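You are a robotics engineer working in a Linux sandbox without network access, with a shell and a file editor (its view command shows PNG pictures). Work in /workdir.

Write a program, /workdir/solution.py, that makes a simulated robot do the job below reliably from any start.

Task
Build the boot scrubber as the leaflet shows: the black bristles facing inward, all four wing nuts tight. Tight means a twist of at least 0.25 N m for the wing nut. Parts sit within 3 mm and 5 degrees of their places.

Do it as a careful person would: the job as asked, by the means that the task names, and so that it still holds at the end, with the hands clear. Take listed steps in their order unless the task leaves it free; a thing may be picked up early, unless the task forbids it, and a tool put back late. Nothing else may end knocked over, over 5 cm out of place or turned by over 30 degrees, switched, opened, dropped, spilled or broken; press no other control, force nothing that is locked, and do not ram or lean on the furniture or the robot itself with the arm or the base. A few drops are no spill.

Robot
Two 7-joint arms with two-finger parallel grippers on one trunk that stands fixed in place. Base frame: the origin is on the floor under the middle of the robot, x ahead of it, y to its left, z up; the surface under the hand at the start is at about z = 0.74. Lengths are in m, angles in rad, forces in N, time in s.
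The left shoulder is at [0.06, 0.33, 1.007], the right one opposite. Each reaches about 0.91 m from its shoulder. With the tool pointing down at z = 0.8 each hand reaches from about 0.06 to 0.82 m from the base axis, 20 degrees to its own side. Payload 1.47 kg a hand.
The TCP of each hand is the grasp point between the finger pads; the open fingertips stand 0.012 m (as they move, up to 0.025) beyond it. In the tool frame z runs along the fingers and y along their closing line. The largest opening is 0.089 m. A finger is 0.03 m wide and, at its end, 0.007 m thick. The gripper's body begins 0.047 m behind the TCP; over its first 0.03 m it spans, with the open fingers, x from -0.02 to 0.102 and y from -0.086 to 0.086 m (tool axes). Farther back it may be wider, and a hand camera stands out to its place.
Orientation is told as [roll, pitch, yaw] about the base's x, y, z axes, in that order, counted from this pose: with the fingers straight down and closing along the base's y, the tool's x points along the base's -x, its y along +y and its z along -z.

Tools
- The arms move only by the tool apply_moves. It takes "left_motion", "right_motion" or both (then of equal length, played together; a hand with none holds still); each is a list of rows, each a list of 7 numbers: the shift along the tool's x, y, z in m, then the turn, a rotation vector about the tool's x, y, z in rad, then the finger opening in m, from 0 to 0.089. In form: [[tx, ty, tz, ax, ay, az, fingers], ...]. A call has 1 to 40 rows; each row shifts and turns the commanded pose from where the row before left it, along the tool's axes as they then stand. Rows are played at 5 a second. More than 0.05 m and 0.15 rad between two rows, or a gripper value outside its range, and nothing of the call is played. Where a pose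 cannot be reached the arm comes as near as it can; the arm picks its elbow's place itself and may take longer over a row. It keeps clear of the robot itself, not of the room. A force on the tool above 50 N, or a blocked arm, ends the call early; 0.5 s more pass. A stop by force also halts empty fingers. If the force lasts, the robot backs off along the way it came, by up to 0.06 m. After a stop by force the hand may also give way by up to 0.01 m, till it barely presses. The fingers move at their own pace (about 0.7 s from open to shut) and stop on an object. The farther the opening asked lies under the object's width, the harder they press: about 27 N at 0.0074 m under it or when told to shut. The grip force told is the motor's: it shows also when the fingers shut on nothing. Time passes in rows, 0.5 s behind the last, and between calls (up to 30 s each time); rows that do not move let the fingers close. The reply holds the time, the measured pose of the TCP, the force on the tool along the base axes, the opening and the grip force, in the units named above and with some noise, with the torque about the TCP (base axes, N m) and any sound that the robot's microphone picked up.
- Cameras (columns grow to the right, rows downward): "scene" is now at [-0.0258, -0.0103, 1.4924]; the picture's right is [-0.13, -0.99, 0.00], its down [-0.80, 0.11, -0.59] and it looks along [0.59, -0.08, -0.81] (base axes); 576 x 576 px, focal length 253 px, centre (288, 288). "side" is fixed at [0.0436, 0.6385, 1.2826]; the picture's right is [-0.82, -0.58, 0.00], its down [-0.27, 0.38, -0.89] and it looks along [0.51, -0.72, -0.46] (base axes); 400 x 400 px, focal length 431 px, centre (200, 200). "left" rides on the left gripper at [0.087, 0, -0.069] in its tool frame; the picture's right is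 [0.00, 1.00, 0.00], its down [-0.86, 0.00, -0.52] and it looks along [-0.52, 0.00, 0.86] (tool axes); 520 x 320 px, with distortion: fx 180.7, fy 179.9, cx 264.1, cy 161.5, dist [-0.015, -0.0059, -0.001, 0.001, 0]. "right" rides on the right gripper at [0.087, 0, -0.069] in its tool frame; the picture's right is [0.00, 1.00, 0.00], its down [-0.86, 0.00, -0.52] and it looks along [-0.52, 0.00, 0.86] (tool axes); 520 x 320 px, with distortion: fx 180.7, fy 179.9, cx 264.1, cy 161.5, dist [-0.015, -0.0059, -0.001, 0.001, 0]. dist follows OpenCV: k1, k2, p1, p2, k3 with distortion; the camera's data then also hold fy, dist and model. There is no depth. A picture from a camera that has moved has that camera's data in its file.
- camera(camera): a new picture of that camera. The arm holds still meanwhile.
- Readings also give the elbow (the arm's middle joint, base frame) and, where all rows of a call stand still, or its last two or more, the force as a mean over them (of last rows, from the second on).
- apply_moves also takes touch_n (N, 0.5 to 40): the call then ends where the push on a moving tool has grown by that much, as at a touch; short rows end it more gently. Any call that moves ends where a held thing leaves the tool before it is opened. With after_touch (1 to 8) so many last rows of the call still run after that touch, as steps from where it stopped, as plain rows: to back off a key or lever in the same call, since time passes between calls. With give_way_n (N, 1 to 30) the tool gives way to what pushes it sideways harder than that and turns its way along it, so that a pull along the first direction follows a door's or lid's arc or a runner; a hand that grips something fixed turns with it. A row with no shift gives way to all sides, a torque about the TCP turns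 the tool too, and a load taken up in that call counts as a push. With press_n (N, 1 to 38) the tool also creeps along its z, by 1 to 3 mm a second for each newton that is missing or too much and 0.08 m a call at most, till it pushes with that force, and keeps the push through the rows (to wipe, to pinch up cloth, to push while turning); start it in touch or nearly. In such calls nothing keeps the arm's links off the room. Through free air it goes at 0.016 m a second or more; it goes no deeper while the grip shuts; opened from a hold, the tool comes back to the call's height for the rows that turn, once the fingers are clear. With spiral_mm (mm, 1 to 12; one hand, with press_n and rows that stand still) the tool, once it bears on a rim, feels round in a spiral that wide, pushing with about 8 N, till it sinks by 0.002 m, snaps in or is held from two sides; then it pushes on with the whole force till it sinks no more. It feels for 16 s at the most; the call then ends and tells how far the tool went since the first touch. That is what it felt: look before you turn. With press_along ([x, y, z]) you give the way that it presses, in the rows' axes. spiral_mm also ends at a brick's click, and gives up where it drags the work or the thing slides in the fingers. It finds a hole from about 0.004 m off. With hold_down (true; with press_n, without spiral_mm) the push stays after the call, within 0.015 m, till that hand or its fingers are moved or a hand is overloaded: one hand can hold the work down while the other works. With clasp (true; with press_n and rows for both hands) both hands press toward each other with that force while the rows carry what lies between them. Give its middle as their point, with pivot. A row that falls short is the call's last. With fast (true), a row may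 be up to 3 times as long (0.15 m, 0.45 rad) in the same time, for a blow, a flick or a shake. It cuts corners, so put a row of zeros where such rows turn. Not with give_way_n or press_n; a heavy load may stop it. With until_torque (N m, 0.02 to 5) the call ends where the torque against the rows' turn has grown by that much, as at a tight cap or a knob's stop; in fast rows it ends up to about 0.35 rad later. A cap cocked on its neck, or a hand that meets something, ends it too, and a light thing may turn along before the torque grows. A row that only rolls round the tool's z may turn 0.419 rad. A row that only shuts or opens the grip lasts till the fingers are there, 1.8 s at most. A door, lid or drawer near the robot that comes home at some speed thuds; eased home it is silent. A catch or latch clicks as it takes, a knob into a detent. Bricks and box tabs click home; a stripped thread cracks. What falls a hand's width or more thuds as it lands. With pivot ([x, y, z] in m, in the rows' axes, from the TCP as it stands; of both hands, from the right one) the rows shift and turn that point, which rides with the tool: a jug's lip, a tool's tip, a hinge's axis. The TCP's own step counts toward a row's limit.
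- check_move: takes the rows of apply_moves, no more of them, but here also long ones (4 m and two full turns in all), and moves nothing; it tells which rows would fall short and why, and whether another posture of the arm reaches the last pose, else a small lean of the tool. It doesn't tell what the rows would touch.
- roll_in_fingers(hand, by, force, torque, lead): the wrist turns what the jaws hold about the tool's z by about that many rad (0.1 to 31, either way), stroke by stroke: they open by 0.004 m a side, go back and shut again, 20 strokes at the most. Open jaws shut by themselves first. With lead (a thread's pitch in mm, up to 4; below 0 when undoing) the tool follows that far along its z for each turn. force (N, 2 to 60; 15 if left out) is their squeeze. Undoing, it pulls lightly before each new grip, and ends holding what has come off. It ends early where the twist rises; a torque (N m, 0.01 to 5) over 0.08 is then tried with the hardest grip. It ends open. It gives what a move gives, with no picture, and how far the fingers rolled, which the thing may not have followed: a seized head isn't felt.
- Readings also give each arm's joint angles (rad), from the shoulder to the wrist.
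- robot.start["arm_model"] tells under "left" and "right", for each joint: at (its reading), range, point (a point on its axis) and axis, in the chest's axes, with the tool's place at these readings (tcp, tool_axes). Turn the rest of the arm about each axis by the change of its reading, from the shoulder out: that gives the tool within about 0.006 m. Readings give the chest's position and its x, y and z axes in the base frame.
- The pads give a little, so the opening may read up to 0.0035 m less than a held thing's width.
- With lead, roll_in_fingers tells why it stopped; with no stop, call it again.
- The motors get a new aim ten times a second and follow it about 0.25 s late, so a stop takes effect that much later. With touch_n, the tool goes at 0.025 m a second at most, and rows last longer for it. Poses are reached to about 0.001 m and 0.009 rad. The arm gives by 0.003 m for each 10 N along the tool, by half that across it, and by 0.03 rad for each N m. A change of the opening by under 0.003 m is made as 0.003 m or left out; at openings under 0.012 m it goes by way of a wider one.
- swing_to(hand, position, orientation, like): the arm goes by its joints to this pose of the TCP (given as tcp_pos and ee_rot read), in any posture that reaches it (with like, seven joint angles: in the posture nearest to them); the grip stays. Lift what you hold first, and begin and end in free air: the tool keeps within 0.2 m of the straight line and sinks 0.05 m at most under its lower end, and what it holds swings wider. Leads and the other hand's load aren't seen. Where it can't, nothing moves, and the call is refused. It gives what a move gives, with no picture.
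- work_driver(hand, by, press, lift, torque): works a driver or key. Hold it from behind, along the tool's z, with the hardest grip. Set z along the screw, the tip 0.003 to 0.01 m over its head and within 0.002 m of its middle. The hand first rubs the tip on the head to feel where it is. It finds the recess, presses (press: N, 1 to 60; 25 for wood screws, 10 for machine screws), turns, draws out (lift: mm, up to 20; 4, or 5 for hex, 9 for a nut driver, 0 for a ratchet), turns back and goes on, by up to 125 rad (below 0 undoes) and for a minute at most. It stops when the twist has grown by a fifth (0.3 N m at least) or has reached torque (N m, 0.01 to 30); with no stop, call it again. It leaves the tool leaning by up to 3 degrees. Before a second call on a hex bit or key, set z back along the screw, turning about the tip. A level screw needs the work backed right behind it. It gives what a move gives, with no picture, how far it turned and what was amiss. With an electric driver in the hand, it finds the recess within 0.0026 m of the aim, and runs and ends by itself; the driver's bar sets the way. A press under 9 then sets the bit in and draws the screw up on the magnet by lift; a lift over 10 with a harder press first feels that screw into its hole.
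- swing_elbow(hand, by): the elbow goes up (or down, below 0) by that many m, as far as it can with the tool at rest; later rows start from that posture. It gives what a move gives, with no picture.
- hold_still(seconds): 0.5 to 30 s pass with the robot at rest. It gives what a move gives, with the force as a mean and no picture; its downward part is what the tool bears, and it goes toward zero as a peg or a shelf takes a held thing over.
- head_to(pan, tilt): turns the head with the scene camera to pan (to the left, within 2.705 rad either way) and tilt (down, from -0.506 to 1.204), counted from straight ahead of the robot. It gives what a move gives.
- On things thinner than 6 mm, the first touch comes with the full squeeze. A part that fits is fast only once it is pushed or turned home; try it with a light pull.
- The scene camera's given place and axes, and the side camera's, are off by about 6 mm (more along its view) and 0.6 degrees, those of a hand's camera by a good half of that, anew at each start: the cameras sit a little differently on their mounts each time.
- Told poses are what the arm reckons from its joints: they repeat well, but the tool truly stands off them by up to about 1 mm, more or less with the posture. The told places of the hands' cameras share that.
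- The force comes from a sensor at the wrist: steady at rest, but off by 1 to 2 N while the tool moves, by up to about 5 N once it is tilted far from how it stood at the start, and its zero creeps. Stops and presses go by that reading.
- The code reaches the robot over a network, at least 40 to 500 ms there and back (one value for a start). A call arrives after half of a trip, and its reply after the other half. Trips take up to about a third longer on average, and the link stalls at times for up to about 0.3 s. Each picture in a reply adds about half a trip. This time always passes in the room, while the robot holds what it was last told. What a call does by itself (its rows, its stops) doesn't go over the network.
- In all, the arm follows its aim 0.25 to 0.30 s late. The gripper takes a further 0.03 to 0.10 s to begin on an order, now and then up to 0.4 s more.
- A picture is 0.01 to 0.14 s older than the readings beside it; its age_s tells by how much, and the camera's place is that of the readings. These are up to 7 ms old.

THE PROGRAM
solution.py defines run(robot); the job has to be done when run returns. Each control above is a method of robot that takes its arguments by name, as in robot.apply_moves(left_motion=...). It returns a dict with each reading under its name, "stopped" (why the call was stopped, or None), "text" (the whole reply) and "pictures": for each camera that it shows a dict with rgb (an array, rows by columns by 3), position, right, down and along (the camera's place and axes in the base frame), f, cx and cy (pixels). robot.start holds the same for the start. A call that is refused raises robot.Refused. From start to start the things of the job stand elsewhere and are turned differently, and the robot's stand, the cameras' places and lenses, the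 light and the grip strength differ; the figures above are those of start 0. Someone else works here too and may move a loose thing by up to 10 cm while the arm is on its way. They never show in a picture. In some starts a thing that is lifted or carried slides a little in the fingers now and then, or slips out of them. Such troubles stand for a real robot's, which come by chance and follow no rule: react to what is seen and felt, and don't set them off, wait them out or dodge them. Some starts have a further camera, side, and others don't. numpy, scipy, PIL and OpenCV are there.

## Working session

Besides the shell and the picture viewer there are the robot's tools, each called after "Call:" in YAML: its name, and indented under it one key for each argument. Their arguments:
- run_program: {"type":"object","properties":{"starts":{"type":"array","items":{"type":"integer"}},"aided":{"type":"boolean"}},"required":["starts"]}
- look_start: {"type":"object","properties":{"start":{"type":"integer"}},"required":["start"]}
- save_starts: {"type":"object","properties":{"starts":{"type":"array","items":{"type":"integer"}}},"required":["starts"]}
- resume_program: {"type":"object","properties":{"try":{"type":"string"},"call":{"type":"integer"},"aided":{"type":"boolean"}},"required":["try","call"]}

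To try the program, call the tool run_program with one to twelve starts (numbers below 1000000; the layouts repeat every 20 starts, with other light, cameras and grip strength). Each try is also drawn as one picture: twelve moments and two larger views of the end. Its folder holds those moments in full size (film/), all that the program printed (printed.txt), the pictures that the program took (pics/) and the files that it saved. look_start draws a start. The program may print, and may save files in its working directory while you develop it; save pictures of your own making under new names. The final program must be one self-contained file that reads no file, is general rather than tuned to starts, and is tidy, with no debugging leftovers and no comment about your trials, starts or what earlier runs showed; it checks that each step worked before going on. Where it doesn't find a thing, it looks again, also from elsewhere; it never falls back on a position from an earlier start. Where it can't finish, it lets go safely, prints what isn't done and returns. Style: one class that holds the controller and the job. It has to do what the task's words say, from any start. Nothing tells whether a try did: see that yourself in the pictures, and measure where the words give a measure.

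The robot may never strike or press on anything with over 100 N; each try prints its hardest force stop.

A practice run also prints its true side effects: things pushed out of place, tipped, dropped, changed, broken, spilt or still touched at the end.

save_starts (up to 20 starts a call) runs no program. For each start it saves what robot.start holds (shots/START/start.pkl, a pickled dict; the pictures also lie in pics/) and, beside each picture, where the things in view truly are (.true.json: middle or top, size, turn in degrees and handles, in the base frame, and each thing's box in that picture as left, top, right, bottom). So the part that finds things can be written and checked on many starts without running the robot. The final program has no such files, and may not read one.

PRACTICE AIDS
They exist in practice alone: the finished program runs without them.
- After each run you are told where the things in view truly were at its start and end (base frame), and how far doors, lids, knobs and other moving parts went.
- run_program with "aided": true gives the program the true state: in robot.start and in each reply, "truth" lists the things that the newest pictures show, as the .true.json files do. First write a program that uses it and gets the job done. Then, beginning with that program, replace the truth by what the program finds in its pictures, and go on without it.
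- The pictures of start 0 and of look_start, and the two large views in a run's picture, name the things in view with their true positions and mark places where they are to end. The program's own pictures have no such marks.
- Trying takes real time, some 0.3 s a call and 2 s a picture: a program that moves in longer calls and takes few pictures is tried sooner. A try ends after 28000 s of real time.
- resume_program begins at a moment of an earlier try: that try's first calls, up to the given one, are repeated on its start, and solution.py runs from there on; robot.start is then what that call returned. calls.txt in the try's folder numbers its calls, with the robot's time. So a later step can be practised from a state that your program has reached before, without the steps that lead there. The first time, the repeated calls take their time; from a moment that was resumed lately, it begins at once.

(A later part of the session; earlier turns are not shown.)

```bash
cd /workdir/dev; sed -n 410,803p src/50_job.py; cat devtail.py
```

```text
                continue
            cost += crowding(grasp.tool, grasp.opening, cloud)
            cost += sum(1.5 for miss in self.misses if np.all(np.less(gap(miss, grasp.tool), (0.0025, 0.1))))
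            if cost < best.cost and key not in sequels:
                sequels[key] = follow_up(hand, grasp)
            if cost < best.cost and sequels[key] and cost + sequels[key].cost < best.cost and (
                    not check or self.can_follow(hand, [grasp.tool, *sequels[key].poses])):
                best = Record(**{**vars(sequels[key]), "cost": cost + sequels[key].cost}, hand=hand, grasp=grasp)
        return best if best.cost < np.inf else None

    def seatings(self, thing):
        """A function that tells how a hand with a given grasp on the thing best puts it on a free seat."""
        part, cloud = PARTS[thing.kind], self.cloud(thing)
        seats = {hand: [seat for seat in self.free_seats(thing.kind) if self.serves(hand, thing.kind, seat, cloud)]
                 for hand in SIDE}

        def seating(hand, grasp):
            if grasp.axis != part.axes[0] or tilt(FLIP @ grasp.hold) > 0.55:
                return None
            options = []
            for seat, local in ((seat, local) for seat in seats[hand] for local in part.seats[seat]):
                tool = self.frame.place @ local @ inverse(grasp.hold)
                over = shifted(tool, UP * (part.entry + 0.004))
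                cost = max(strain(hand, tool), strain(hand, over)) + 2 * gap(tool, grasp.tool)[0]
                cost += 0.1 * abs(arm_terms(hand, tool).twist - arm_terms(hand, grasp.tool).twist)
                options.append(Record(cost=cost, seat=seat, local=local, poses=[over, tool], onward=None))
            return roomiest(options, grasp.width + part.slack, cloud)

        return seating

    def free_spots(self, thing):
        """Well spread points of the bench with room all round, each with a cost, the nearest first."""
        cloud = self.cloud(thing)
        spots = np.array(list(itertools.product(np.arange(0.25, 0.72, 0.025), np.arange(-0.6, 0.6, 0.025), [TABLE])))
        room = KDTree(cloud[cloud[:, 2] < TABLE + 0.1, :2]).query(spots[:, :2])[0]
        room = np.minimum(room, inside_bench(self.bench, spots)) - SHAPES[thing.kind].size[0] / 2
        costs = 3 * np.linalg.norm(spots - middle_of(thing), axis=1) + 60 * np.maximum(0.045 - room, 0)
        chosen = []
        for k in np.argsort(costs):
            if room[k] > 0.012 and all(np.linalg.norm(spots[k] - spot) > 0.06 for _, spot in chosen):
                chosen.append((costs[k], spots[k]))
        return chosen

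    def landings(self, thing):
        """Likewise for setting it down: upright or nearer to that, else in the open; if it is upright, for a hand
        that can mount it."""
        part, cloud, model = PARTS[thing.kind], self.cloud(thing), SHAPES[thing.kind]
        spots, now = self.free_spots(thing), np.degrees(tilt(thing.place))
        attitudes = [(angle / 25 + 4 * (angle > 60), spin((sign * np.radians(angle), 0, 0)))
                     for angle in part.landings if angle < now - 25 or not angle for sign in (1, -1)[:1 + bool(angle)]]
        if now > 8:
            attitudes.append((20, thing.place[:3, :3]))
        if now < 8 or thing.hold is not None:
            hands = {hand for hand in SIDE for seat in self.free_seats(thing.kind)
                     if self.serves(hand, thing.kind, seat, cloud)}
            spots = [(cost, spot) for cost, spot in spots if np.linalg.norm(spot - middle_of(thing)) > 0.05 and any(
                strain(hand, upright_tool(hand, spot + UP * 0.1, 3)) < 0.5 for hand in hands)]

        def landing(hand, grasp):
            opening, options = grasp.width + part.slack, []
            fingers = carry(inverse(grasp.hold), hand_points(opening))
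            for cost, attitude in attitudes:
                foot = (model.corners @ attitude[2]).min()
                drop = max(foot - (fingers @ attitude[2]).min() + 0.001, 0)
                tool = pose(UP * (drop - foot) - attitude @ model.middle * (1, 1, 0), attitude) @ inverse(grasp.hold)
                if drop < 0.008 and tool[2, 2] < -0.42:
                    options += [Record(cost=cost + 200 * drop + far + strain(hand, goal), seat=None, onward=None,
                                       poses=[shifted(goal, UP * 0.02), goal])
                                for far, spot in spots[:24] for yaw in np.arange(12) * np.pi / 6
                                for goal in [flat(*spot, yaw) @ tool]]
            return roomiest(options, opening, cloud)

        return landing

    def passings(self, thing):
        """Likewise for passing a long part that lies on its side to the other hand, which takes it the right way."""
        part, seating = PARTS[thing.kind], self.seatings(thing)
        takings = [grasp for grasp in grasps(Record(kind=thing.kind, place=np.eye(4)))
                   if grasp.axis == part.axes[0] and grasp.tool[2, 2] < -0.999 and grasp.opening > grasp.width + 0.02]

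        def passing(hand, grasp):
            options = []
            for yaw, taking in itertools.product(BOTH_WAYS, takings):
                tool = pose(MEETING, spin((-SIDE[hand] * np.pi / 4, 0, 0)) @ spin(UP * yaw) @ HAND_DOWN)
                taker = tool @ grasp.hold @ inverse(taking.hold)
                cost = taking.cost + strain(hand, tool) + strain(OTHER[hand], taker)
                if cost == np.inf or taker[2, 2] > -0.55:
                    continue
                room = room_for(hand_solids(round(1000 * taking.opening)), taker, carry(tool, hand_points(grasp.opening)))
                if room > 0.018:
                    cost += 150 * (0.03 - room) + 4 * (not seating(OTHER[hand], taking))
                    options.append(Record(cost=cost, seat=None, poses=[tool], onward=taking))
            return min(options, key=lambda option: option.cost, default=None)

        return passing

    def plan_mounting(self, thing, check=True):
        return self.cheapest(thing, self.seatings(thing), check)

    def plan_detour(self, thing):
        """What to do with a part that cannot be put on a seat the way it lies."""
        on_its_side = thing.kind != "wing nut" and abs(thing.place[2, 2]) < 0.5
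        return on_its_side and self.cheapest(thing, self.passings(thing)) or self.cheapest(thing, self.landings(thing))

    def serves(self, hand, kind, seat, cloud):
        """Whether the hand can work at that seat."""
        if kind == "wing nut":
            return self.stroke_range(hand, seat, cloud) is not None
        over = (self.frame.place @ PARTS[kind].seats[seat][0])[:3, 3] + UP * 0.08
        return arm_terms(hand, upright_tool(hand, over, 3)).radius < 0.73

    def spanner_point(self, seat):
        """Where the TCP is while the fingers turn the nut on that stud."""
        return (self.frame.place @ PARTS["wing nut"].seats[seat][0])[:3, 3] + UP * (0.006 - THREAD + fingertip(SPANNER))

    def stroke_range(self, hand, seat, cloud):
        """The twists at which a tightening half turn on that stud begins and ends, if the hand can make one."""
        point = self.spanner_point(seat)
        if strain(hand, upright_tool(hand, point + UP * 0.02, 3)) == np.inf:
            return None
        tall = cloud[cloud[:, 2] > point[2] + 0.01]
        twists = 0.3 + np.arange(14) * np.pi / 8
        costs = [crowding(upright_tool(hand, point, twist), CLEAR, tall) for twist in twists]
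        cost, low = min((max(costs[k:k + 9]) + 0.1 * abs(k - 3), twists[k]) for k in range(6))
        return (low, low + np.pi)[::-SIDE[hand]] if cost < np.inf else None

    # ------------------------------------------------------------ handling

    def pick(self, thing, plan):
        """Takes the thing as planned and lifts it. Tells whether it is held, and how is known."""
        hand, grasp = plan.hand, plan.grasp
        relative = inverse(thing.place) @ grasp.tool
        top = carry(inverse(grasp.tool) @ thing.place, SHAPES[thing.kind].corners)[:, 2].min()
        back = pose((0, 0, top - fingertip(grasp.opening) - 0.018))
        self.take_turn(hand)
        if not (self.travel(hand, within_reach(hand, grasp.tool @ back), grasp.opening)
                and self.track(thing, [self.look(hand)])):
            return False
        goal = thing.place @ relative
        near = goal @ pose((0, 0, back[2, 3] + 0.012))
        self.glide(hand, near, grasp.opening, touch_n=6)
        self.settle(hand, near, grasp.opening)
        growth = fingertip(grasp.width) - fingertip(grasp.opening)      # the fingers get longer as they shut
        if grasp.low:
            touched = self.glide(hand, goal @ pose((0, 0, growth + 0.004)), grasp.opening, 0.005, touch_n=4)
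        else:
            touched = self.glide(hand, goal, grasp.opening, 0.01, touch_n=6)
        short = (inverse(self.tool(hand)) @ goal)[2, 3]
        astray = np.abs(thing.place[2, :3]).max() < 0.985 and thing.kind != "wing nut"
        if touched and short > max(0.004, (grasp.bite - 0.01) * astray):
            self.glide(hand, within_reach(hand, goal @ back), grasp.opening)
            return False
        if grasp.low or touched and astray:
            goal = goal @ pose((0, 0, -0.0006 - max(short + growth, 0)))
        self.settle(hand, goal, grasp.opening)
        self.fingers(hand, 0)
        thing.hold, thing.width = inverse(self.tool(hand)) @ thing.place if astray else grasp.hold, grasp.width
        thing.taken_at = None if astray or np.linalg.norm(middle_of(thing) - middle_of(self.frame)) < 0.14 else goal
        if abs(self.width(hand) - grasp.width) < 0.004 + 0.2 * grasp.width * astray:
            thing.width = self.width(hand)
            self.glide(hand, within_reach(hand, shifted(self.tool(hand), UP * 0.02)), 0, 0.008)
            if self.measure_hold(hand, thing, self.look(hand)):
                return True
            if self.width(hand) > 0.002:
                self.glide(hand, goal, 0, 0.008, touch_n=5)
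        self.let_go(hand, thing, grasp.opening)
        return False

    def let_go(self, hand, thing, opening):
        """Opens the fingers and draws them back along their length, clear of the thing."""
        self.fingers(hand, opening)
        tool = self.tool(hand)
        top = carry(inverse(tool) @ thing.place, SHAPES[thing.kind].corners)[:, 2].min()
        self.glide(hand, tool @ pose((0, 0, np.clip(top - fingertip(opening) - 0.008, -0.06, -0.01))), opening, 0.012)
        thing.hold = None

    def still_held(self, hand, thing):
        """Notes where the held thing is now. If it has slipped out, notes where it fell and tells so."""
        thing.place = self.tool(hand) @ thing.hold
        if self.width(hand) < min(thing.width - 0.003, 0.02):
            thing.place = shifted(thing.place, UP * (TABLE - thing.place[2, 3]))
            thing.hold = None
        return thing.hold is not None

    def carry_to(self, hand, thing, goal):
        arrived = self.travel(hand, within_reach(hand, goal), 0, thing)
        return self.still_held(hand, thing) and arrived

    def set_down(self, hand, thing, goal):
        """Brings the held thing to where the tool is at that pose, lowers it until it stands and lets go."""
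        if self.carry_to(hand, thing, shifted(goal, UP * 0.035)):
            self.glide(hand, shifted(goal, UP * 0.012), 0, 0.005, touch_n=4)
            self.sink(hand, self.tool(hand)[2, 3] - goal[2, 3] + 0.002, 4)
            if self.still_held(hand, thing):
                self.let_go(hand, thing, self.width(hand) + PARTS[thing.kind].slack)

    def pass_on(self, thing, plan):
        """Holds the part out to the other hand. Gives that hand's plan, if it has got the part and can mount it."""
        giver, taker, taking = plan.hand, OTHER[plan.hand], plan.onward
        if not self.carry_to(giver, thing, plan.poses[-1]) or not self.measure_hold(giver, thing, self.look(giver)):
            return None
        goal = thing.place @ inverse(taking.hold)
        self.travel(taker, goal @ pose((0, 0, -0.08)), taking.opening)
        self.glide(taker, goal, taking.opening, 0.008, touch_n=5)
        if gap(self.tool(taker), goal)[0] < 0.004:
            self.fingers(taker, 0)
        taken = abs(self.width(taker) - taking.width) < 0.004
        free, opening = (giver, plan.grasp.opening) if taken else (taker, taking.opening)
        self.fingers(free, opening)
        self.glide(free, self.tool(free) @ pose((0, 0, -0.08)), opening)
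        self.park(free)
        if not taken:
            return None
        thing.hand, thing.hold, thing.width = taker, taking.hold, self.width(taker)
        thing.taken_at, seating = None, self.seatings(thing)(taker, taking)
        return Record(**vars(seating), hand=taker) if seating and self.can_follow(taker, seating.poses) else None

    def sink(self, hand, depth, force):
        """Lowers what the hand holds straight down, slowly, until it meets that force."""
        start, depths = self.tool(hand), np.arange(0.001, max(depth, 0) + 0.0015, 0.001)
        self.follow(hand, [shifted(start, -UP * z) for z in depths], 0, touch_n=force)

    def wiggle(self, hand):
        """Leans lightly on what the held part has met and stirs it, so that it slips off a rim."""
        start, steps = self.tool(hand), np.arange(1, 27)
        radii = np.minimum(0.0004 + 0.00006 * steps, 0.0006 * (26 - steps))
        poses = [pose(start[:3, 3] + radius * spin(UP * 0.8 * k)[0] - UP * min(0.0003 * k, 0.001 + 0.00004 * k),
                      spin(UP * 8 * radius * np.sin(1.3 * k)) @ start[:3, :3]) for k, radius in zip(steps, radii)]
        self.follow(hand, poses, 0, touch_n=15)

    def lower(self, hand, goal):
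        """Lowers the held part toward the goal, wiggling where it catches. Gives the height that is left."""
        last = np.inf
        while True:
            self.sink(hand, self.tool(hand)[2, 3] - goal[2, 3] + 0.001, 4)
            height = self.tool(hand)[2, 3] - goal[2, 3]
            if height < 0.002 or height > last - 0.004 or self.width(hand) < 0.002:
                return height
            self.wiggle(hand)
            last = height

    def insert(self, thing, plan):
        """Puts the held part on its seat, looking at part and frame before each try. Tells whether it went on."""
        hand, part = plan.hand, PARTS[thing.kind]
        height = part.entry + 0.003
        if not self.carry_to(hand, thing, self.frame.place @ shifted(plan.local, UP * (height + 0.03)) @ inverse(thing.hold)):
            return False
        for attempt in range(7):
            view = self.look(hand)
            if not self.still_held(hand, thing) or not self.measure_hold(hand, thing, view):
                return False
            self.frame_sure = self.track_frame([view])
            if not self.frame_sure:
                return False
            aside = pose(0.0007 * np.sqrt(max(attempt - 2, 0)) * spin(UP * 2.4 * attempt)[0])
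            goal = self.frame.place @ plan.local @ aside @ inverse(thing.hold)
            if not attempt:
                self.glide(hand, shifted(goal, UP * (height + 0.003)), 0, 0.008, touch_n=5)
                continue
            self.glide(hand, shifted(goal, UP * height), 0)
            height = self.lower(hand, goal)
            if height < part.home:
                return self.still_held(hand, thing)
            height = min(height + 0.006, part.entry + 0.003)
            self.glide(hand, shifted(self.tool(hand), UP * 0.007), 0)
        return False

    def seat_of(self, thing):
        """The free seat that the thing sits on, if any."""
        for seat in self.free_seats(thing.kind):
            for local in PARTS[thing.kind].seats[seat]:
                off = inverse(self.frame.place @ local) @ thing.place
                if thing.kind == "wing nut":
                    fits = -THREAD - 0.003 < off[2, 3] < 0.003 and tilt(off) < 0.2 and np.hypot(*off[:2, 3]) < 0.004
                else:
                    fits = -0.006 < off[2, 3] < 0.003 - 0.065 * abs(off[2, 0]) and gap(off, np.eye(4))[1] < 0.09
                if fits and abs(off[0, 3]) < 0.012 and abs(off[1, 3]) < 0.005:
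                    return seat
        return None

    def twist_felt(self, hand):
        return self.call("hold_still", seconds=0.5)[hand + "_wrist_torque"][2]

    def turn(self, hand, angle, step, opening, **options):
        count = int(abs(angle) / step) + 1
        return self.play(hand, [[0, 0, 0, 0, 0, angle / count, opening]] * count, **options)

    def tighten(self, hand, thing):
        """Runs the nut down its stud in half turns, the fingers as a spanner on its wings. Gives the twist reached."""
        begin, end = self.stroke_range(hand, thing.seat, self.cloud(thing))
        point = self.spanner_point(thing.seat)
        level = upright_tool(hand, point, end)
        left = (np.arctan2(*thing.place[1::-1, 0]) - np.arctan2(*level[1::-1, 0])) % np.pi
        start = upright_tool(hand, point, end + SIDE[hand] * left)
        self.take_turn(hand)
        self.travel(hand, shifted(start, UP * 0.03), CLEAR)
        self.glide(hand, start, CLEAR, 0.008, touch_n=5)
        twist = 0.0
        for stroke in range(20):
            self.settle(hand, start, CLEAR)
            zero = self.readings[hand + "_wrist_torque"][2]
            self.fingers(hand, SPANNER)
            if twist > 0.15 or self.turn(hand, left, 0.39 if stroke < 10 else 0.15, SPANNER, until_torque=0.12):
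                while (twist := self.twist_felt(hand) - zero) < TIGHT and (
                        SIDE[hand] * (arm_terms(hand, self.tool(hand)).twist - end) > -0.2):
                    if self.turn(hand, 0.04, 0.05, SPANNER):
                        break
            self.fingers(hand, CLEAR)
            if twist >= TIGHT:
                break
            left = np.pi + SIDE[hand] * (arm_terms(hand, self.tool(hand)).twist - end)
            start = upright_tool(hand, point, end + SIDE[hand] * left)
            self.turn(hand, -np.pi, 0.4, CLEAR)
        thing.place = self.tool(hand) @ flat(0, 0, 0.006 + fingertip(SPANNER), -0.55) @ FLIP
        self.glide(hand, within_reach(hand, shifted(self.tool(hand), UP * 0.03)), CLEAR)
        return twist

    # ------------------------------------------------------------ the job

    def mount(self, kind):
        """Puts one more part of that kind in its place."""
        thing = None
        for _ in range(30):
            thing = self.find(kind, thing)
            if not self.frame_sure and not self.measure_frame(self.nearer_hand(middle_of(self.frame)), False):
                raise RuntimeError("the frame is not where it was")
            thing.seat = self.seat_of(thing)
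            if thing.seat is not None and (kind != "wing nut" or self.fasten(thing)):
                return
            plan = self.plan_mounting(thing) or self.plan_detour(thing)
            if not plan:
                self.ruled_out.append(middle_of(thing))
                self.forget([thing])
                thing = None
                continue
            thing.hand, self.last_seen = plan.hand, middle_of(thing)
            if not self.pick(thing, plan):
                self.misses.append(plan.grasp.tool)
                continue
            plan = self.pass_on(thing, plan) if plan.onward else plan
            if plan and plan.seat is None:
                self.set_down(plan.hand, thing, plan.poses[-1])
            elif plan and self.insert(thing, plan):
                self.let_go(plan.hand, thing, thing.width + PARTS[kind].slack)
            self.put_back(thing)
        raise RuntimeError(f"a {kind} would not go into its place")

    def put_back(self, thing):
        """Frees the hand: puts its part where it came from or, if that was no good place, down in the open."""
        if thing.hold is not None and thing.taken_at is not None:
            self.set_down(thing.hand, thing, thing.taken_at)
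        if thing.hold is not None and (landing := self.landings(thing)(thing.hand, thing)):
            self.set_down(thing.hand, thing, landing.poses[-1])
        if thing.hold is not None:
            self.sink(thing.hand, carry(thing.place, SHAPES[thing.kind].corners)[:, 2].min() - TABLE, 4)
            self.let_go(thing.hand, thing, thing.width + PARTS[thing.kind].slack)

    def fasten(self, thing):
        """Tightens a nut and looks whether it has come down on the brush. Tells whether it is tight."""
        seat, cloud = thing.seat, self.cloud(thing)
        hands = [hand for hand in (thing.hand, *SIDE) if hand and self.serves(hand, thing.kind, seat, cloud)]
        if not hands:
            raise RuntimeError("a wing nut is out of reach")
        for _ in range(3):
            tight = self.tighten(hands[0], thing) >= TIGHT
            thing.seat, run_down = None, thing.place
            seen = self.inspect(thing, hands[0]) and self.seat_of(thing) == seat
            high = seen and thing.place[2, 3] > run_down[2, 3] + 0.7 * THREAD
            if not tight and (high or not seen):
                return False
            thing.seat, thing.place = seat, thing.place if seen else run_down
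            if tight and not high:
                return True
        print("A wing nut does not both come down on its brush and get tight.")
        return True

    def work(self):
        try:
            self.survey()
            for kind in PARTS:
                while self.free_seats(kind):
                    self.mount(kind)
            print("The boot scrubber is built.")
        except (RuntimeError, self.robot.Refused) as trouble:
            left = ", ".join(f"{len(self.free_seats(kind))} {kind}" for kind in PARTS if self.free_seats(kind))
            print(f"Not finished, because {trouble}. Still to be mounted: {left}.")
            for thing in self.things:
                self.put_back(thing)
        for hand in SIDE:
            self.park(hand)


def run(robot):
    Scrubber(robot).work()


# ======== development logging
import pickle as _pk, time as _tm, traceback as _tb
np.set_printoptions(precision=4, suppress=True, linewidth=200)
_LOG = open('log.txt', 'w', buffering=1); _REC = []; _S = Record(depth=0, n=0, pics=0, truth={}, t=0)
def _say(*a): print(f'{_S.n:4d} p{_S.pics:3d} {_S.t:6.0f}', ' ' * _S.depth, *a, file=_LOG)
def _short(x):
    if isinstance(x, np.ndarray) and x.shape == (4, 4): return f'<{x[0,3]:.4f} {x[1,3]:.4f} {x[2,3]:.4f} y{np.degrees(np.arctan2(x[1,0],x[0,0])):.1f} t{np.degrees(tilt(x)):.1f}>'
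    if isinstance(x, Record):
        if hasattr(x, 'grasp'): g = x.grasp; return f'plan({x.hand} c{x.cost:.1f} seat{getattr(x,"seat","-")} ax{g.axis} w{g.width:.3f} op{g.opening:.3f} gc{g.cost:.1f} {_short(g.tool)} tw{arm_terms(x.hand,g.tool).twist:.1f} -> {_short(x.poses[-1])} tw{arm_terms(x.hand,x.poses[-1]).twist:.1f})'
        if hasattr(x, 'kind'): return x.kind + _short(x.place)
        if hasattr(x, 'rgb'): return 'view'
    if isinstance(x, (list, tuple)): return '[' + ' '.join(_short(i) for i in x[:6]) + ']'
    if isinstance(x, dict): return ''
    if isinstance(x, float): return f'{x:.4f}'
    return str(x)
class _Proxy:
    def __init__(self, robot): self._r = robot; self.start = robot.start; self.Refused = robot.Refused
    def __getattr__(self, name):
        f = getattr(self._r, name)
        def g(**k):
            _S.n += 1
            try: r = f(**k)
            except self.Refused as e: _say('REFUSED', name, e); _REC.append((name, k, str(e))); raise
            _S.t = r.get('t', _S.t); c = {a: b for a, b in r.items() if a != 'pictures'}
            c['pictures'] = {a: {**b, 'rgb': None} for a, b in (r.get('pictures') or {}).items()}; c['text'] = c.get('text', '')[:400]
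            _S.pics += len(c['pictures']); _REC.append((name, k, c))
            if r.get('stopped'): _say('STOP', r['stopped'][:150], {a: b for a, b in k.items() if 'motion' not in a})
            if name == 'check_move' and 'short' in r['text']: _say('CHECK', r['text'][:200].replace('\n', ' '))
            for line in r.get('text', '').split('\n'):
                if 'sound' in line.lower() or 'heard' in line.lower(): _say('SOUND', line[:150])
            for q in r:
                if 'leant' in q or ('out of reach' in q and name == 'apply_moves'): _say('ARM', q[:60], str(r[q])[:110]); 'leant' in q and print(_S.n, q)
            if name in ('swing_elbow', 'swing_to'): _say('  ', name, k['hand'], r[k['hand'] + '_joint angles'], r[k['hand'] + '_elbow'])
            if r.get('truth'): _S.truth = r['truth']
            return r
        return g
_CASED = ('measure_hold', 'track_frame', 'track', 'recognise', 'measure_frame', 'mount', 'tighten', 'insert', 'plan_detour'); _CASES = []
def _lean(x):
    if isinstance(x, Record):
        if hasattr(x, 'rgb'): return Record(pic=x.pic, name=x.name, tool=x.screens[0][1] if x.screens else None, width=x.width)
        return Record(**{q: _lean(w) for q, w in vars(x).items()})
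    if isinstance(x, (list, tuple)): return [_lean(i) for i in x]
    if isinstance(x, dict): return {q: _lean(w) for q, w in x.items()}
    return x.copy() if isinstance(x, np.ndarray) else x
_look = Scrubber.look
def _l(self, camera):
    v = _look(self, camera); v.pic = _S.pics; v.width = self.width(camera) if camera in SIDE else 0; return v
Scrubber.look = _l
def _wrap(name):
    f = getattr(Scrubber, name)
    def g(self, *a, **k):
        if name in _HEAD: _say('>', name, *map(_short, a))
        _S.depth += 1; t0 = _tm.process_time()
        if name in _CASED: case = dict(name=name, n=_S.n, args=_lean(a), things=_lean(self.things), corr=_lean(self.corrections), read={q: w for q, w in self.readings.items() if q not in ('pictures', 'text', 'truth', 'arm_model')}, bench=self.bench, truth=_S.truth); _CASES.append(case)
        try: r = f(self, *a, **k)
        finally: _S.depth -= 1
        extra = ''
        if name in _CASED: case.update(result=_lean(r), after=_lean(a))
        for x in a:
            if isinstance(x, Record) and hasattr(x, 'kind'):
                extra += ' ' + _short(x) + (' hold' + _short(FLIP @ x.hold) if getattr(x, 'hold', None) is not None else '')
                c = [o for o in _S.truth if o['name'] == x.kind]
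                if c and name in ('inspect', 'track', 'measure_hold'):
                    o = min(c, key=lambda o: np.linalg.norm(middle_of(x) - o['centre'])); extra += f' ERR{((middle_of(x) - o["centre"]) * 1e3).round(1)} tt{o["tilt"]}'
        if name in ('survey', 'spot'): extra = ' '.join(_short(t) for t in self.things) if name == 'survey' else _short(self.things[-1:])
        if name in ('track_frame', 'measure_frame'): extra = _short(self.frame) + (str(self.corrections[a[0]]) if name == 'measure_frame' else '')
        _say(name, '=', _short(r), extra, f'cpu{_tm.process_time() - t0:.1f}')
        return r
    setattr(Scrubber, name, g)
_HEAD = ('mount', 'pick', 'insert', 'relay', 'tighten', 'pass_on')
for _n in ('survey', 'measure_frame', 'recognise', 'inspect', 'track', 'measure_hold', 'track_frame', 'plan_mounting', 'plan_detour', 'fasten', 'carry_to', 'seat_of', 'spot', 'lower', 'twist_felt', 'set_down') + _HEAD:
    if hasattr(Scrubber, _n): _wrap(_n)
_fit = fit_edges
def fit_edges(*a, **k):
    r = _fit(*a, **k); _S.sup = getattr(_S, 'sup', []) + [round(float(r[1]), 2)]; return r
_say0 = _say
def _say(*a):
    sup = getattr(_S, 'sup', []); _S.sup = []; _say0(*a, *(['sup', sup[:8], len(sup)] if sup else []))
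_play = Scrubber.play
def _p(self, hand, rows, **o):
    r = _play(self, hand, rows, **o)
    if o: _say('  play', len(rows), o, 'z%.4f' % self.tool(hand)[2, 3], 'w%.4f' % self.width(hand), 'F', self.readings[hand + '_force'], 'T', self.readings[hand + '_wrist_torque'], 'tw%.2f' % arm_terms(hand, self.tool(hand)).twist)
    return r
Scrubber.play = _p
def run(robot):
    job = Scrubber(_Proxy(robot))
    try: _TEST(job) if '_TEST' in globals() else job.work()
    except Exception: _say(_tb.format_exc()); print(_tb.format_exc()[-600:])
    _say('END', [(t.kind, t.seat) for t in job.things if t.seat is not None])
    if not globals().get('_REPLAY'): _pk.dump(({**robot.start, 'pictures': None}, _REC, _CASES), open('rec.pkl', 'wb'))
```

```bash
cd /workdir; ls; ls runs 2>/dev/null | tail -8; cat dev/lr.sh; cat dev/rc.py; for s in 55 58 41; do d=$(ls -d */017*$s* 2>/dev/null); echo $d; done
```

```text
dev
pics
runs
shots
solution.py
start0
view
015_start59
016_start10
017_start41
017_start46
017_start50
017_start51
017_start55
017_start58
# lr.sh RUN FROM TO [width]: brief log
awk -v a=$2 -v b=$3 '$1>=a && $1<=b' /workdir/runs/$1/log.txt | grep -v "STOP\|plan_mounting = plan\|plan_detour = plan\|> insert\| play \|swing_elbow\|swing_to\|carry_to = True\|pick = True\|recognise = <\|track = True\|spot =\|frame = True\|survey\|TRUTH\|CURVE\|seat_of = None\|twist_felt" | sed 's/ cpu[0-9.]*//; s/sole brush/SO/g; s/side brush/SI/g; s/wing nut/N/g; s/mud bar/B/g; s/0\.\([0-9]\{3\}\)[0-9]/.\1/g; s/\.[0-9]\([ >]\)/\1/g; s/  */ /g; s/ sup .*//; s/> pick [A-Z]*<[^>]*>/PICK/; s/measure_hold/mh/; s/ = True//' | cut -c1-${4:-170}
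import pickle,sys
from types import SimpleNamespace as Record
st,rec,cases=pickle.load(open(f'/workdir/runs/{sys.argv[1]}/rec.pkl','rb'))
a,b=int(sys.argv[2]),int(sys.argv[3]); h=sys.argv[4]
for i in range(a-1,b):
    n,k,r=rec[i]
    m=k.get(h+'_motion')
    d=f"{len(m)}x{[round(x,4) for x in m[-1]]}" if m else ''
    print(i+1,n[:5],d,{a:b for a,b in k.items() if 'motion' not in a},*( [r.get('t'),'yaw',r.get(h+'_ee_rot',[0,0,0])[2],'T',r.get(h+'_wrist_torque'),'w',r.get(h+'_width'),'g',r.get(h+'_grip_force'),(r.get('stopped') or '')[:60]] if isinstance(r,dict) else [r]))
runs/017_start55
runs/017_start58
runs/017_start41
```

```bash
cd /workdir; for s in 55 58 41; do echo == $s; grep -n "tighten\|ARM" runs/017_start$s/log.txt | cut -c1-150 | head -24; done
```

```text
== 55
185: 181 p 58    395    > tighten right wing nut<0.4883 -0.0301 0.8398 y117.1 t0.1>
213: 260 p 58    530    tighten = 0.7800  wing nut<0.4884 -0.0306 0.8312 y-91.6 t0.2> cpu0.2
249: 289 p 68    581    > tighten right wing nut<0.6183 -0.0380 0.8399 y116.6 t0.4>
281: 375 p 68    727    tighten = 0.5600  wing nut<0.6179 -0.0383 0.8325 y86.5 t0.5> cpu0.2
282: 376 p 68    728     ARM right hand out of reach, approached as far as the arm can row 2 (row 2: joint 7 at its end (1 is at the shoulder); short 
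283: 377 p 68    729     ARM right hand out of reach, approached as far as the arm can row 1 (row 1: joint 7 at its end (1 is at the shoulder); short 
284: 378 p 68    730     ARM right hand out of reach, approached as far as the arm can row 1 (row 1: joint 7 at its end (1 is at the shoulder); short 
285: 379 p 68    730     ARM right hand out of reach, approached as far as the arm can row 1 (row 1: joint 7 at its end (1 is at the shoulder); short 
286: 380 p 68    731     ARM right hand out of reach, approached as far as the arm can row 1 (row 1: joint 7 at its end (1 is at the shoulder); short 
287: 381 p 68    732     ARM right hand out of reach, approached as far as the arm can row 1 (row 1: joint 7 at its end (1 is at the shoulder); short 
288: 382 p 68    733     ARM right hand out of reach, approached as far as the arm can row 1 (row 1: joint 7 at its end (1 is at the shoulder); short 
289: 383 p 68    734     ARM right hand out of reach, approached as far as the arm can row 1 (row 1: joint 7 at its end (1 is at the shoulder); short 
291: 386 p 69    737     ARM right hand out of reach, approached as far as the arm can row 4 (row 4: joint 7 at its end (1 is at the shoulder); short 
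292: 387 p 69    738     ARM right hand out of reach, approached as far as the arm can row 3 (row 3: joint 7 at its end (1 is at the shoulder); short 
293: 388 p 69    739     ARM right hand out of reach, approached as far as the arm can row 1 (row 1: joint 7 at its end (1 is at the shoulder); short 
294: 389 p 69    740     ARM right hand out of reach, approached as far as the arm can row 1 (row 1: joint 7 at its end (1 is at the shoulder); short 
295: 390 p 69    741     ARM right hand out of reach, approached as far as the arm can row 1 (row 1: joint 7 at its end (1 is at the shoulder); short 
296: 391 p 69    742     ARM right hand out of reach, approached as far as the arm can row 1 (row 1: joint 7 at its end (1 is at the shoulder); short 
297: 392 p 69    743     ARM right hand out of reach, approached as far as the arm can row 1 (row 1: joint 7 at its end (1 is at the shoulder); short 
298: 393 p 69    744     ARM right hand out of reach, approached as far as the arm can row 1 (row 1: joint 7 at its end (1 is at the shoulder); short 
299: 394 p 69    745     ARM right hand out of reach, approached as far as the arm can row 1 (row 1: joint 7 at its end (1 is at the shoulder); short 
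300: 395 p 69    746     ARM right hand out of reach, approached as far as the arm can row 1 (row 1: joint 7 at its end (1 is at the shoulder); short 
301: 396 p 69    746     ARM right hand out of reach, approached as far as the arm can row 1 (row 1: joint 7 at its end (1 is at the shoulder); short 
302: 397 p 69    747     ARM right hand out of reach, approached as far as the arm can row 1 (row 1: joint 7 at its end (1 is at the shoulder); short 
== 58
237: 239 p 70    480    > tighten right wing nut<0.4913 -0.0640 0.8402 y-90.3 t0.0>
267: 323 p 70    621    tighten = 0.6700  wing nut<0.4918 -0.0636 0.8320 y-120.8 t0.2> cpu0.2
310: 363 p 84    700    > tighten right wing nut<0.6217 -0.0644 0.8399 y-60.3 t0.1>
336: 442 p 84    832    tighten = 0.5500  wing nut<0.6216 -0.0651 0.8323 y-83.9 t0.3> cpu0.2
371: 470 p 94    887    > tighten right wing nut<0.4924 0.1462 0.8402 y-90.5 t0.1>
398: 549 p 94   1020    tighten = 0.5700  wing nut<0.4922 0.1458 0.8317 y-113.2 t0.3> cpu0.2
797:1025 p210   1809    > tighten left wing nut<0.6218 0.1446 0.8398 y-118.8 t0.4>
830:1112 p210   1955     ARM left hand out of reach, approached as far as the arm can row 1 (row 1: joint 7 at its end (1 is at the shoulder); short b
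831:1113 p210   1958     ARM left hand out of reach, approached as far as the arm can row 8 (row 8: joint 7 at its end (1 is at the shoulder); short b
835:1118 p210   1964    tighten = 0.7000  wing nut<0.6213 0.1444 0.8315 y24.5 t0.5> cpu0.3
837:1122 p211   1970     ARM left hand out of reach, approached as far as the arm can row 6 (row 6: joint 7 at its end (1 is at the shoulder); short b
838:1123 p211   1970     ARM left hand out of reach, approached as far as the arm can row 1 (row 1: joint 7 at its end (1 is at the shoulder); short b
839:1124 p211   1971     ARM left hand out of reach, approached as far as the arm can row 1 (row 1: joint 7 at its end (1 is at the shoulder); short b
840:1125 p211   1972     ARM left hand out of reach, approached as far as the arm can row 1 (row 1: joint 7 at its end (1 is at the shoulder); short b
841:1126 p211   1973     ARM left hand out of reach, approached as far as the arm can row 1 (row 1: joint 7 at its end (1 is at the shoulder); short b
842:1127 p211   1974     ARM left hand out of reach, approached as far as the arm can row 1 (row 1: joint 7 at its end (1 is at the shoulder); short b
843:1128 p211   1975     ARM left hand out of reach, approached as far as the arm can row 1 (row 1: joint 7 at its end (1 is at the shoulder); short b
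844:1129 p211   1976     ARM left hand out of reach, approached as far as the arm can row 1 (row 1: joint 7 at its end (1 is at the shoulder); short b
845:1130 p211   1977     ARM left hand out of reach, approached as far as the arm can row 1 (row 1: joint 7 at its end (1 is at the shoulder); short b
846:1131 p211   1978     ARM left hand out of reach, approached as far as the arm can row 1 (row 1: joint 7 at its end (1 is at the shoulder); short b
847:1132 p211   1978     ARM left hand out of reach, approached as far as the arm can row 1 (row 1: joint 7 at its end (1 is at the shoulder); short b
848:1133 p211   1979     ARM left hand out of reach, approached as far as the arm can row 1 (row 1: joint 7 at its end (1 is at the shoulder); short b
849:1134 p211   1980     ARM left hand out of reach, approached as far as the arm can row 1 (row 1: joint 7 at its end (1 is at the shoulder); short b
850:1135 p211   1981     ARM left hand out of reach, approached as far as the arm can row 1 (row 1: joint 7 at its end (1 is at the shoulder); short b
== 41
195: 194 p 60    407    > tighten right wing nut<0.4029 -0.0869 0.8398 y-101.6 t0.1>
226: 276 p 60    536    tighten = 0.7400  wing nut<0.4024 -0.0861 0.8321 y50.3 t0.5> cpu0.2
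265: 308 p 70    594    > tighten left wing nut<0.4291 0.0411 0.8395 y138.7 t0.1>
292: 385 p 70    721     ARM left hand out of reach, approached as far as the arm can row 5 (row 5: joint 7 at its end (1 is at the shoulder); short b
293: 386 p 70    723     ARM left hand out of reach, approached as far as the arm can row 5 (row 5: joint 7 at its end (1 is at the shoulder); short b
297: 391 p 70    730     ARM left hand out of reach, approached as far as the arm can row 3 (row 3: joint 7 at its end (1 is at the shoulder); short b
298: 392 p 70    732     ARM left hand out of reach, approached as far as the arm can row 7 (row 7: joint 7 at its end (1 is at the shoulder); short b
302: 397 p 70    738     ARM left hand out of reach, approached as far as the arm can row 3 (row 3: joint 7 at its end (1 is at the shoulder); short b
303: 398 p 70    740     ARM left hand out of reach, approached as far as the arm can row 7 (row 7: joint 7 at its end (1 is at the shoulder); short b
307: 403 p 70    746     ARM left hand out of reach, approached as far as the arm can row 3 (row 3: joint 7 at its end (1 is at the shoulder); short b
308: 404 p 70    748     ARM left hand out of reach, approached as far as the arm can row 7 (row 7: joint 7 at its end (1 is at the shoulder); short b
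312: 409 p 70    754     ARM left hand out of reach, approached as far as the arm can row 3 (row 3: joint 7 at its end (1 is at the shoulder); short b
313: 410 p 70    756     ARM left hand out of reach, approached as far as the arm can row 7 (row 7: joint 7 at its end (1 is at the shoulder); short b
317: 415 p 70    762     ARM left hand out of reach, approached as far as the arm can row 2 (row 2: joint 7 at its end (1 is at the shoulder); short b
318: 416 p 70    764     ARM left hand out of reach, approached as far as the arm can row 8 (row 8: joint 7 at its end (1 is at the shoulder); short b
322: 421 p 70    774     ARM left hand out of reach, approached as far as the arm can row 2 (row 2: joint 7 at its end (1 is at the shoulder); short b
323: 422 p 70    776    tighten = 0.0000  wing nut<0.4211 0.0436 0.8268 y38.9 t1.7> cpu0.3
325: 426 p 71    780     ARM left hand out of reach, approached as far as the arm can row 4 (row 4: joint 7 at its end (1 is at the shoulder); short b
326: 427 p 71    781     ARM left hand out of reach, approached as far as the arm can row 2 (row 2: joint 7 at its end (1 is at the shoulder); short b
327: 428 p 71    781     ARM left hand out of reach, approached as far as the arm can row 1 (row 1: joint 7 at its end (1 is at the shoulder); short b
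328: 429 p 71    782     ARM left hand out of reach, approached as far as the arm can row 1 (row 1: joint 7 at its end (1 is at the shoulder); short b
329: 430 p 71    783     ARM left hand out of reach, approached as far as the arm can row 1 (row 1: joint 7 at its end (1 is at the shoulder); short b
330: 431 p 71    784     ARM left hand out of reach, approached as far as the arm can row 1 (row 1: joint 7 at its end (1 is at the shoulder); short b
331: 432 p 71    785     ARM left hand out of reach, approached as far as the arm can row 1 (row 1: joint 7 at its end (1 is at the shoulder); short b
```

```bash
cd /workdir; sed -n 262,292p runs/017_start41/log.txt | cut -c1-220; python dev/rc.py 017_start41 374 390 left | cut -c1-260; echo; python dev/rc.py 017_start55 355 377 right | cut -c1-260; echo;  python dev/rc.py 017_start58 1096 1118 left | cut -c1-260
```

```text
 308 p 70    594    recognise = <0.4291 0.0411 0.8395 y138.7 t0.1>  wing nut<0.4285 0.0409 0.8408 y138.1 t0.3> cpu0.7 sup [0.79, 0.42, 0.53, 0.79, 0.55, 0.43, 0.42, 0.42] 11
 308 p 70    594   inspect = True  wing nut<0.4291 0.0411 0.8395 y138.7 t0.1> ERR[ 0.1  0.1 -0.1] tt0 cpu0.8
 308 p 70    594   seat_of = 3  wing nut<0.4291 0.0411 0.8395 y138.7 t0.1> cpu0.0
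 308 p 70    594    > tighten left wing nut<0.4291 0.0411 0.8395 y138.7 t0.1>
 310 p 70    599       play 7 {'touch_n': 5} z0.8631 w0.0520 F [0.1, -0.5, -0.4] T [0.08, -0.01, 0.02] tw3.09
 312 p 70    601       play 5 {'until_torque': 0.12} z0.8632 w0.0225 F [0.6, -0.6, -0.7] T [0.08, -0.04, 0.04] tw1.48
 316 p 70    609       play 9 {'until_torque': 0.12} z0.8629 w0.0227 F [0.1, -0.8, -0.6] T [0.06, 0.0, 0.05] tw1.48
 320 p 70    616       play 9 {'until_torque': 0.12} z0.8626 w0.0225 F [0.6, -0.7, -0.9] T [0.07, 0.01, 0.04] tw1.48
 324 p 70    624       play 9 {'until_torque': 0.12} z0.8626 w0.0227 F [0.1, -0.4, -0.3] T [0.09, 0.01, 0.04] tw1.47
 328 p 70    631       play 9 {'until_torque': 0.12} z0.8627 w0.0220 F [0.2, -0.6, 0.0] T [0.09, 0.0, 0.05] tw1.48
 332 p 70    637       play 9 {'until_torque': 0.12} z0.8626 w0.0225 F [0.0, -0.2, -0.1] T [0.07, -0.02, 0.04] tw1.47
 337 p 70    645       play 9 {'until_torque': 0.12} z0.8620 w0.0225 F [-1.6, -0.8, 0.0] T [0.11, 0.0, 0.05] tw1.48
 342 p 70    653       play 9 {'until_torque': 0.12} z0.8627 w0.0220 F [-0.2, -0.1, 0.0] T [0.07, 0.0, 0.05] tw1.48
 346 p 70    660       play 9 {'until_torque': 0.12} z0.8627 w0.0225 F [0.7, -0.7, -1.3] T [0.07, 0.0, 0.04] tw1.48
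 350 p 70    667       play 9 {'until_torque': 0.12} z0.8627 w0.0227 F [0.0, -0.1, -0.6] T [0.03, 0.01, 0.05] tw1.47
 354 p 70    676       play 21 {'until_torque': 0.12} z0.8623 w0.0225 F [0.3, -0.6, -0.9] T [0.07, 0.01, 0.05] tw1.48
 358 p 70    686       play 21 {'until_torque': 0.12} z0.8623 w0.0227 F [0.1, -0.3, -0.8] T [0.06, 0.01, 0.04] tw1.48
 362 p 70    694     STOP stopped in row 16 (left hand): the torque grew by the amount asked; the commanded pose is now the measured one {'until_torque': 0.12}
 362 p 70    694       play 21 {'until_torque': 0.12} z0.8625 w0.0215 F [0.2, -0.3, -0.6] T [0.06, 0.01, 0.01] tw2.47
 363 p 70    695     twist_felt = 0.0100  cpu0.0
 365 p 70    697     twist_felt = 0.0600  cpu0.0
 367 p 70    699     twist_felt = 0.1600  cpu0.0
 369 p 70    700     twist_felt = 0.2500  cpu0.0
 371 p 70    702     twist_felt = 0.2800  cpu0.0
 372 p 70    704     STOP stopped in row 1 (left hand): the held thing left the tool; the commanded pose is now the measured one {}
 376 p 70    710     twist_felt = 0.0200  cpu0.0
 378 p 70    711     twist_felt = 0.1400  cpu0.0
 380 p 70    713     twist_felt = 0.2500  cpu0.0
 382 p 70    716     twist_felt = 0.1400  cpu0.0
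 383 p 70    716     STOP stopped in row 1 (left hand): the held thing left the tool; the commanded pose is now the measured one {}
 385 p 70    721     ARM left hand out of reach, approached as far as the arm can row 5 (row 5: joint 7 at its end (1 is at the shoulder); short by 0.0 m and 0.157 rad)
374 apply 8x[0, 0, 0, 0, 0, -0.3927, 0.052] {} 707.3 yaw -1.532 T [0.07, 0.02, 0.01] w 0.0525 g 0.1 
375 apply 1x[0, 0, 0, 0, 0, 0, 0.022] {} 708.5 yaw -1.534 T [0.04, 0.01, 0.03] w 0.0225 g 0.2 
376 hold_  {'seconds': 0.5} 709.5 yaw -1.534 T [0.05, 0.03, 0.02] w 0.0225 g 0.6 
377 apply 1x[0, 0, 0, 0, 0, 0.04, 0.022] {} 710.3 yaw -1.572 T [0.03, 0.01, 0.15] w 0.024 g 2.7 
378 hold_  {'seconds': 0.5} 711.4 yaw -1.572 T [0.07, 0.03, 0.14] w 0.024 g 2.7 
379 apply 1x[0, 0, 0, 0, 0, 0.04, 0.022] {} 712.1 yaw -1.606 T [0.04, 0.01, 0.28] w 0.0253 g 4.9 
380 hold_  {'seconds': 0.5} 713.2 yaw -1.606 T [0.09, 0.03, 0.25] w 0.0253 g 5.2 
381 apply 1x[0, 0, 0, 0, 0, 0.04, 0.022] {} 714.5 yaw -1.632 T [0.06, 0.03, 0.7] w 0.0225 g 19.7 
382 hold_  {'seconds': 0.5} 715.5 yaw -1.653 T [0.08, 0.01, 0.14] w 0.0232 g 2.4 
383 apply 1x[0, 0, 0, 0, 0, 0.04, 0.022] {} 716.1 yaw -1.681 T [0.07, 0.03, 0.26] w 0.0245 g 4.5 stopped in row 1 (left hand): the held thing left the tool; 
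384 apply 1x[0, 0, 0, 0, 0, 0, 0.052] {} 717.3 yaw -1.681 T [0.07, 0.0, 0.02] w 0.052 g 0.1 
385 apply 8x[0, 0, 0, 0, 0, -0.3927, 0.052] {} 721.0 yaw 0.117 T [0.05, -0.08, 0.02] w 0.052 g 0.1 
386 apply 23x[0.0, 0.0, 0.0, 0.0, 0.0, 0.0, 0.052] {} 723.4 yaw 0.126 T [0.01, 0.03, 0.02] w 0.052 g 0.1 
387 apply 1x[0, 0, 0, 0, 0, 0, 0.022] {} 724.4 yaw 0.126 T [0.14, 0.05, -0.02] w 0.0395 g 22.2 
388 apply 40x[0, 0, 0, 0, 0, np.float64(0.1474), 0.022] {'until_torque': 0.12} 726.1 yaw -0.79 T [0.04, 0.03, 0.02] w 0.022 g 0.0 stopped in row 7 (left hand): the held thing left the tool; 
389 hold_  {'seconds': 0.5} 727.1 yaw -0.79 T [0.05, 0.0, 0.02] w 0.022 g 0.1 
390 apply 1x[0, 0, 0, 0, 0, 0, 0.052] {} 728.3 yaw -0.79 T [0.05, 0.03, 0.02] w 0.052 g 0.1 

355 apply 1x[0, 0, 0, 0, 0, 0.04, 0.022] {} 699.2 yaw -1.901 T [0.02, 0.03, 0.01] w 0.0192 g 0.1 
356 hold_  {'seconds': 0.5} 700.4 yaw -1.917 T [0.01, 0.07, 0.02] w 0.0219 g 0.0 
357 apply 1x[0, 0, 0, 0, 0, 0.04, 0.022] {} 701.3 yaw -1.951 T [0.01, 0.04, 0.02] w 0.0219 g 0.0 
358 hold_  {'seconds': 0.5} 702.5 yaw -1.951 T [0.03, 0.07, 0.02] w 0.0219 g 0.1 
359 apply 1x[0, 0, 0, 0, 0, 0.04, 0.022] {} 703.9 yaw -1.988 T [0.04, 0.07, 0.03] w 0.0315 g 0.5 
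360 hold_  {'seconds': 0.5} 705.1 yaw -1.988 T [0.03, 0.11, 0.01] w 0.0216 g 0.0 
361 apply 1x[0, 0, 0, 0, 0, 0.04, 0.022] {} 706.0 yaw -2.032 T [0.0, 0.04, 0.11] w 0.0228 g 2.4 
362 hold_  {'seconds': 0.5} 707.1 yaw -2.03 T [0.01, 0.02, 0.12] w 0.0228 g 2.8 
363 apply 1x[0, 0, 0, 0, 0, 0.04, 0.022] {} 708.7 yaw -2.05 T [-0.01, 0.03, 0.02] w 0.0213 g 0.1 
364 hold_  {'seconds': 0.5} 709.9 yaw -2.072 T [0.0, -0.01, 0.05] w 0.0225 g 0.6 
365 apply 1x[0, 0, 0, 0, 0, 0.04, 0.022] {} 711.6 yaw -2.108 T [0.03, 0.0, 0.11] w 0.0228 g 1.4 
366 hold_  {'seconds': 0.5} 712.8 yaw -2.11 T [0.01, 0.0, 0.13] w 0.0228 g 2.1 
367 apply 1x[0, 0, 0, 0, 0, 0.04, 0.022] {} 714.4 yaw -2.133 T [0.02, 0.04, 0.88] w 0.0225 g 23.8 
368 hold_  {'seconds': 0.5} 715.5 yaw -2.148 T [-0.01, 0.02, 0.37] w 0.0231 g 9.2 
369 apply 1x[0, 0, 0, 0, 0, 0.04, 0.022] {} 716.7 yaw -2.183 T [0.01, 0.05, 0.62] w 0.024 g 16.6 stopped in row 1 (right hand): the held thing left the tool;
370 apply 1x[0, 0, 0, 0, 0, 0, 0.052] {} 717.8 yaw -2.183 T [-0.01, 0.06, 0.01] w 0.0516 g 0.0 
371 apply 8x[0, 0, 0, 0, 0, -0.3927, 0.052] {} 720.6 yaw 0.957 T [0.0, 0.01, 0.01] w 0.0516 g 0.0 
372 apply 1x[0, 0, 0, 0, 0, 0, 0.022] {} 722.7 yaw 0.963 T [0.0, 0.02, 0.63] w 0.0237 g 16.9 stopped in row 1 (right hand): the held thing left the tool;
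373 hold_  {'seconds': 0.5} 723.9 yaw 0.972 T [0.03, 0.02, 0.57] w 0.0228 g 14.2 
374 apply 1x[0, 0, 0, 0, 0, 0, 0.052] {} 725.2 yaw 0.96 T [-0.01, 0.03, 0.02] w 0.0516 g 0.0 
375 apply 4x[0.0, 0.0, 0.0, 0.0, 0.0, 0.0, 0.052] {} 726.7 yaw 0.962 T [0.04, 0.01, 0.02] w 0.0516 g 0.1 
376 apply 9x[0.0, 0.0, 0.0, 0.0, 0.0, 0.0, 0.07] {} 727.8 yaw 0.988 T [0.0, 0.03, 0.02] w 0.0696 g 0.0 
377 apply 8x[0.0, 0.0, 0.0, 0.0, 0.0, 0.0, 0.07] {} 728.7 yaw 0.988 T [0.01, 0.04, 0.02] w 0.0696 g 0.0 

1096 apply 1x[0, 0, 0, 0, 0, 0.04, 0.022] {} 1934.3 yaw -3.037 T [-0.16, 0.02, -0.02] w 0.0252 g 0.5 
1097 hold_  {'seconds': 0.5} 1935.4 yaw -3.056 T [-0.19, 0.06, 0.01] w 0.0223 g 0.0 
1098 apply 1x[0, 0, 0, 0, 0, 0.04, 0.022] {} 1936.9 yaw -3.089 T [-0.21, 0.03, 0.52] w 0.0238 g 15.0 
1099 hold_  {'seconds': 0.5} 1938.0 yaw -3.093 T [-0.2, 0.03, 0.05] w 0.0223 g 1.1 
1100 apply 1x[0, 0, 0, 0, 0, 0.04, 0.022] {} 1939.4 yaw -3.107 T [-0.23, 0.06, 0.84] w 0.022 g 24.0 
1101 hold_  {'seconds': 0.5} 1940.6 yaw -3.124 T [-0.17, 0.07, -0.01] w 0.032 g 0.1 
1102 apply 1x[0, 0, 0, 0, 0, 0.04, 0.022] {} 1942.0 yaw 3.112 T [-0.19, 0.02, 0.31] w 0.0241 g 8.8 
1103 hold_  {'seconds': 0.5} 1943.2 yaw 3.113 T [-0.19, 0.04, 0.1] w 0.0241 g 3.5 
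1104 apply 1x[0, 0, 0, 0, 0, 0.04, 0.022] {} 1944.5 yaw 3.074 T [-0.21, 0.03, 0.61] w 0.0245 g 16.9 stopped in row 1 (left hand): the held thing left the tool; 
1105 apply 1x[0, 0, 0, 0, 0, 0, 0.052] {} 1945.6 yaw 3.074 T [-0.18, 0.08, 0.0] w 0.0518 g 0.1 
1106 apply 8x[0, 0, 0, 0, 0, -0.3927, 0.052] {} 1948.1 yaw -0.065 T [-0.19, 0.05, -0.01] w 0.0518 g 0.1 
1107 apply 2x[0.0, 0.0, 0.0, 0.0, 0.0, 0.0, 0.052] {} 1949.2 yaw -0.066 T [-0.18, 0.07, -0.01] w 0.0518 g 0.0 
1108 apply 1x[0, 0, 0, 0, 0, 0, 0.022] {} 1950.7 yaw -0.052 T [-0.18, 0.0, 0.6] w 0.0238 g 16.6 
1109 apply 34x[0, 0, 0, 0, 0, np.float64(0.1487), 0.022] {'until_torque': 0.12} 1951.6 yaw -0.054 T [-0.17, 0.02, -0.01] w 0.0317 g 0.1 stopped in row 2 (left hand): the torque grew by the amount 
1110 hold_  {'seconds': 0.5} 1952.7 yaw -0.065 T [-0.16, 0.06, -0.01] w 0.0216 g 0.2 
1111 apply 1x[0, 0, 0, 0, 0, 0, 0.052] {} 1954.0 yaw -0.065 T [-0.16, 0.04, -0.01] w 0.0515 g 0.1 
1112 apply 8x[0, 0, 0, 0, 0, -0.3927, 0.052] {} 1955.4 yaw 0.276 T [-0.23, 0.01, -0.01] w 0.0515 g 0.0 
1113 apply 40x[-0.0, 0.0, 0.0, 0.0, -0.0, -0.0315, 0.052] {} 1957.7 yaw 0.272 T [-0.18, 0.05, -0.01] w 0.0515 g 0.1 
1114 apply 1x[0, 0, 0, 0, 0, 0, 0.022] {} 1959.0 yaw 0.276 T [-0.17, 0.03, 0.0] w 0.0216 g 0.1 
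1115 apply 13x[0, 0, 0, 0, 0, np.float64(0.1472), 0.022] {'until_torque': 0.12} 1960.5 yaw -0.112 T [-0.19, 0.26, 0.25] w 0.0227 g 6.4 stopped in row 5 (left hand): the torque grew by the amount 
1116 hold_  {'seconds': 0.5} 1961.6 yaw -0.1 T [-0.14, 0.0, 0.69] w 0.0223 g 19.1 
1117 apply 1x[0, 0, 0, 0, 0, 0, 0.052] {} 1962.7 yaw -0.122 T [-0.17, 0.05, -0.01] w 0.0526 g 0.0 
1118 apply 4x[0.0, 0.0, 0.0, 0.0, 0.0, 0.0, 0.052] {} 1964.2 yaw -0.122 T [-0.18, 0.07, -0.01] w 0.0526 g 0.0 
```

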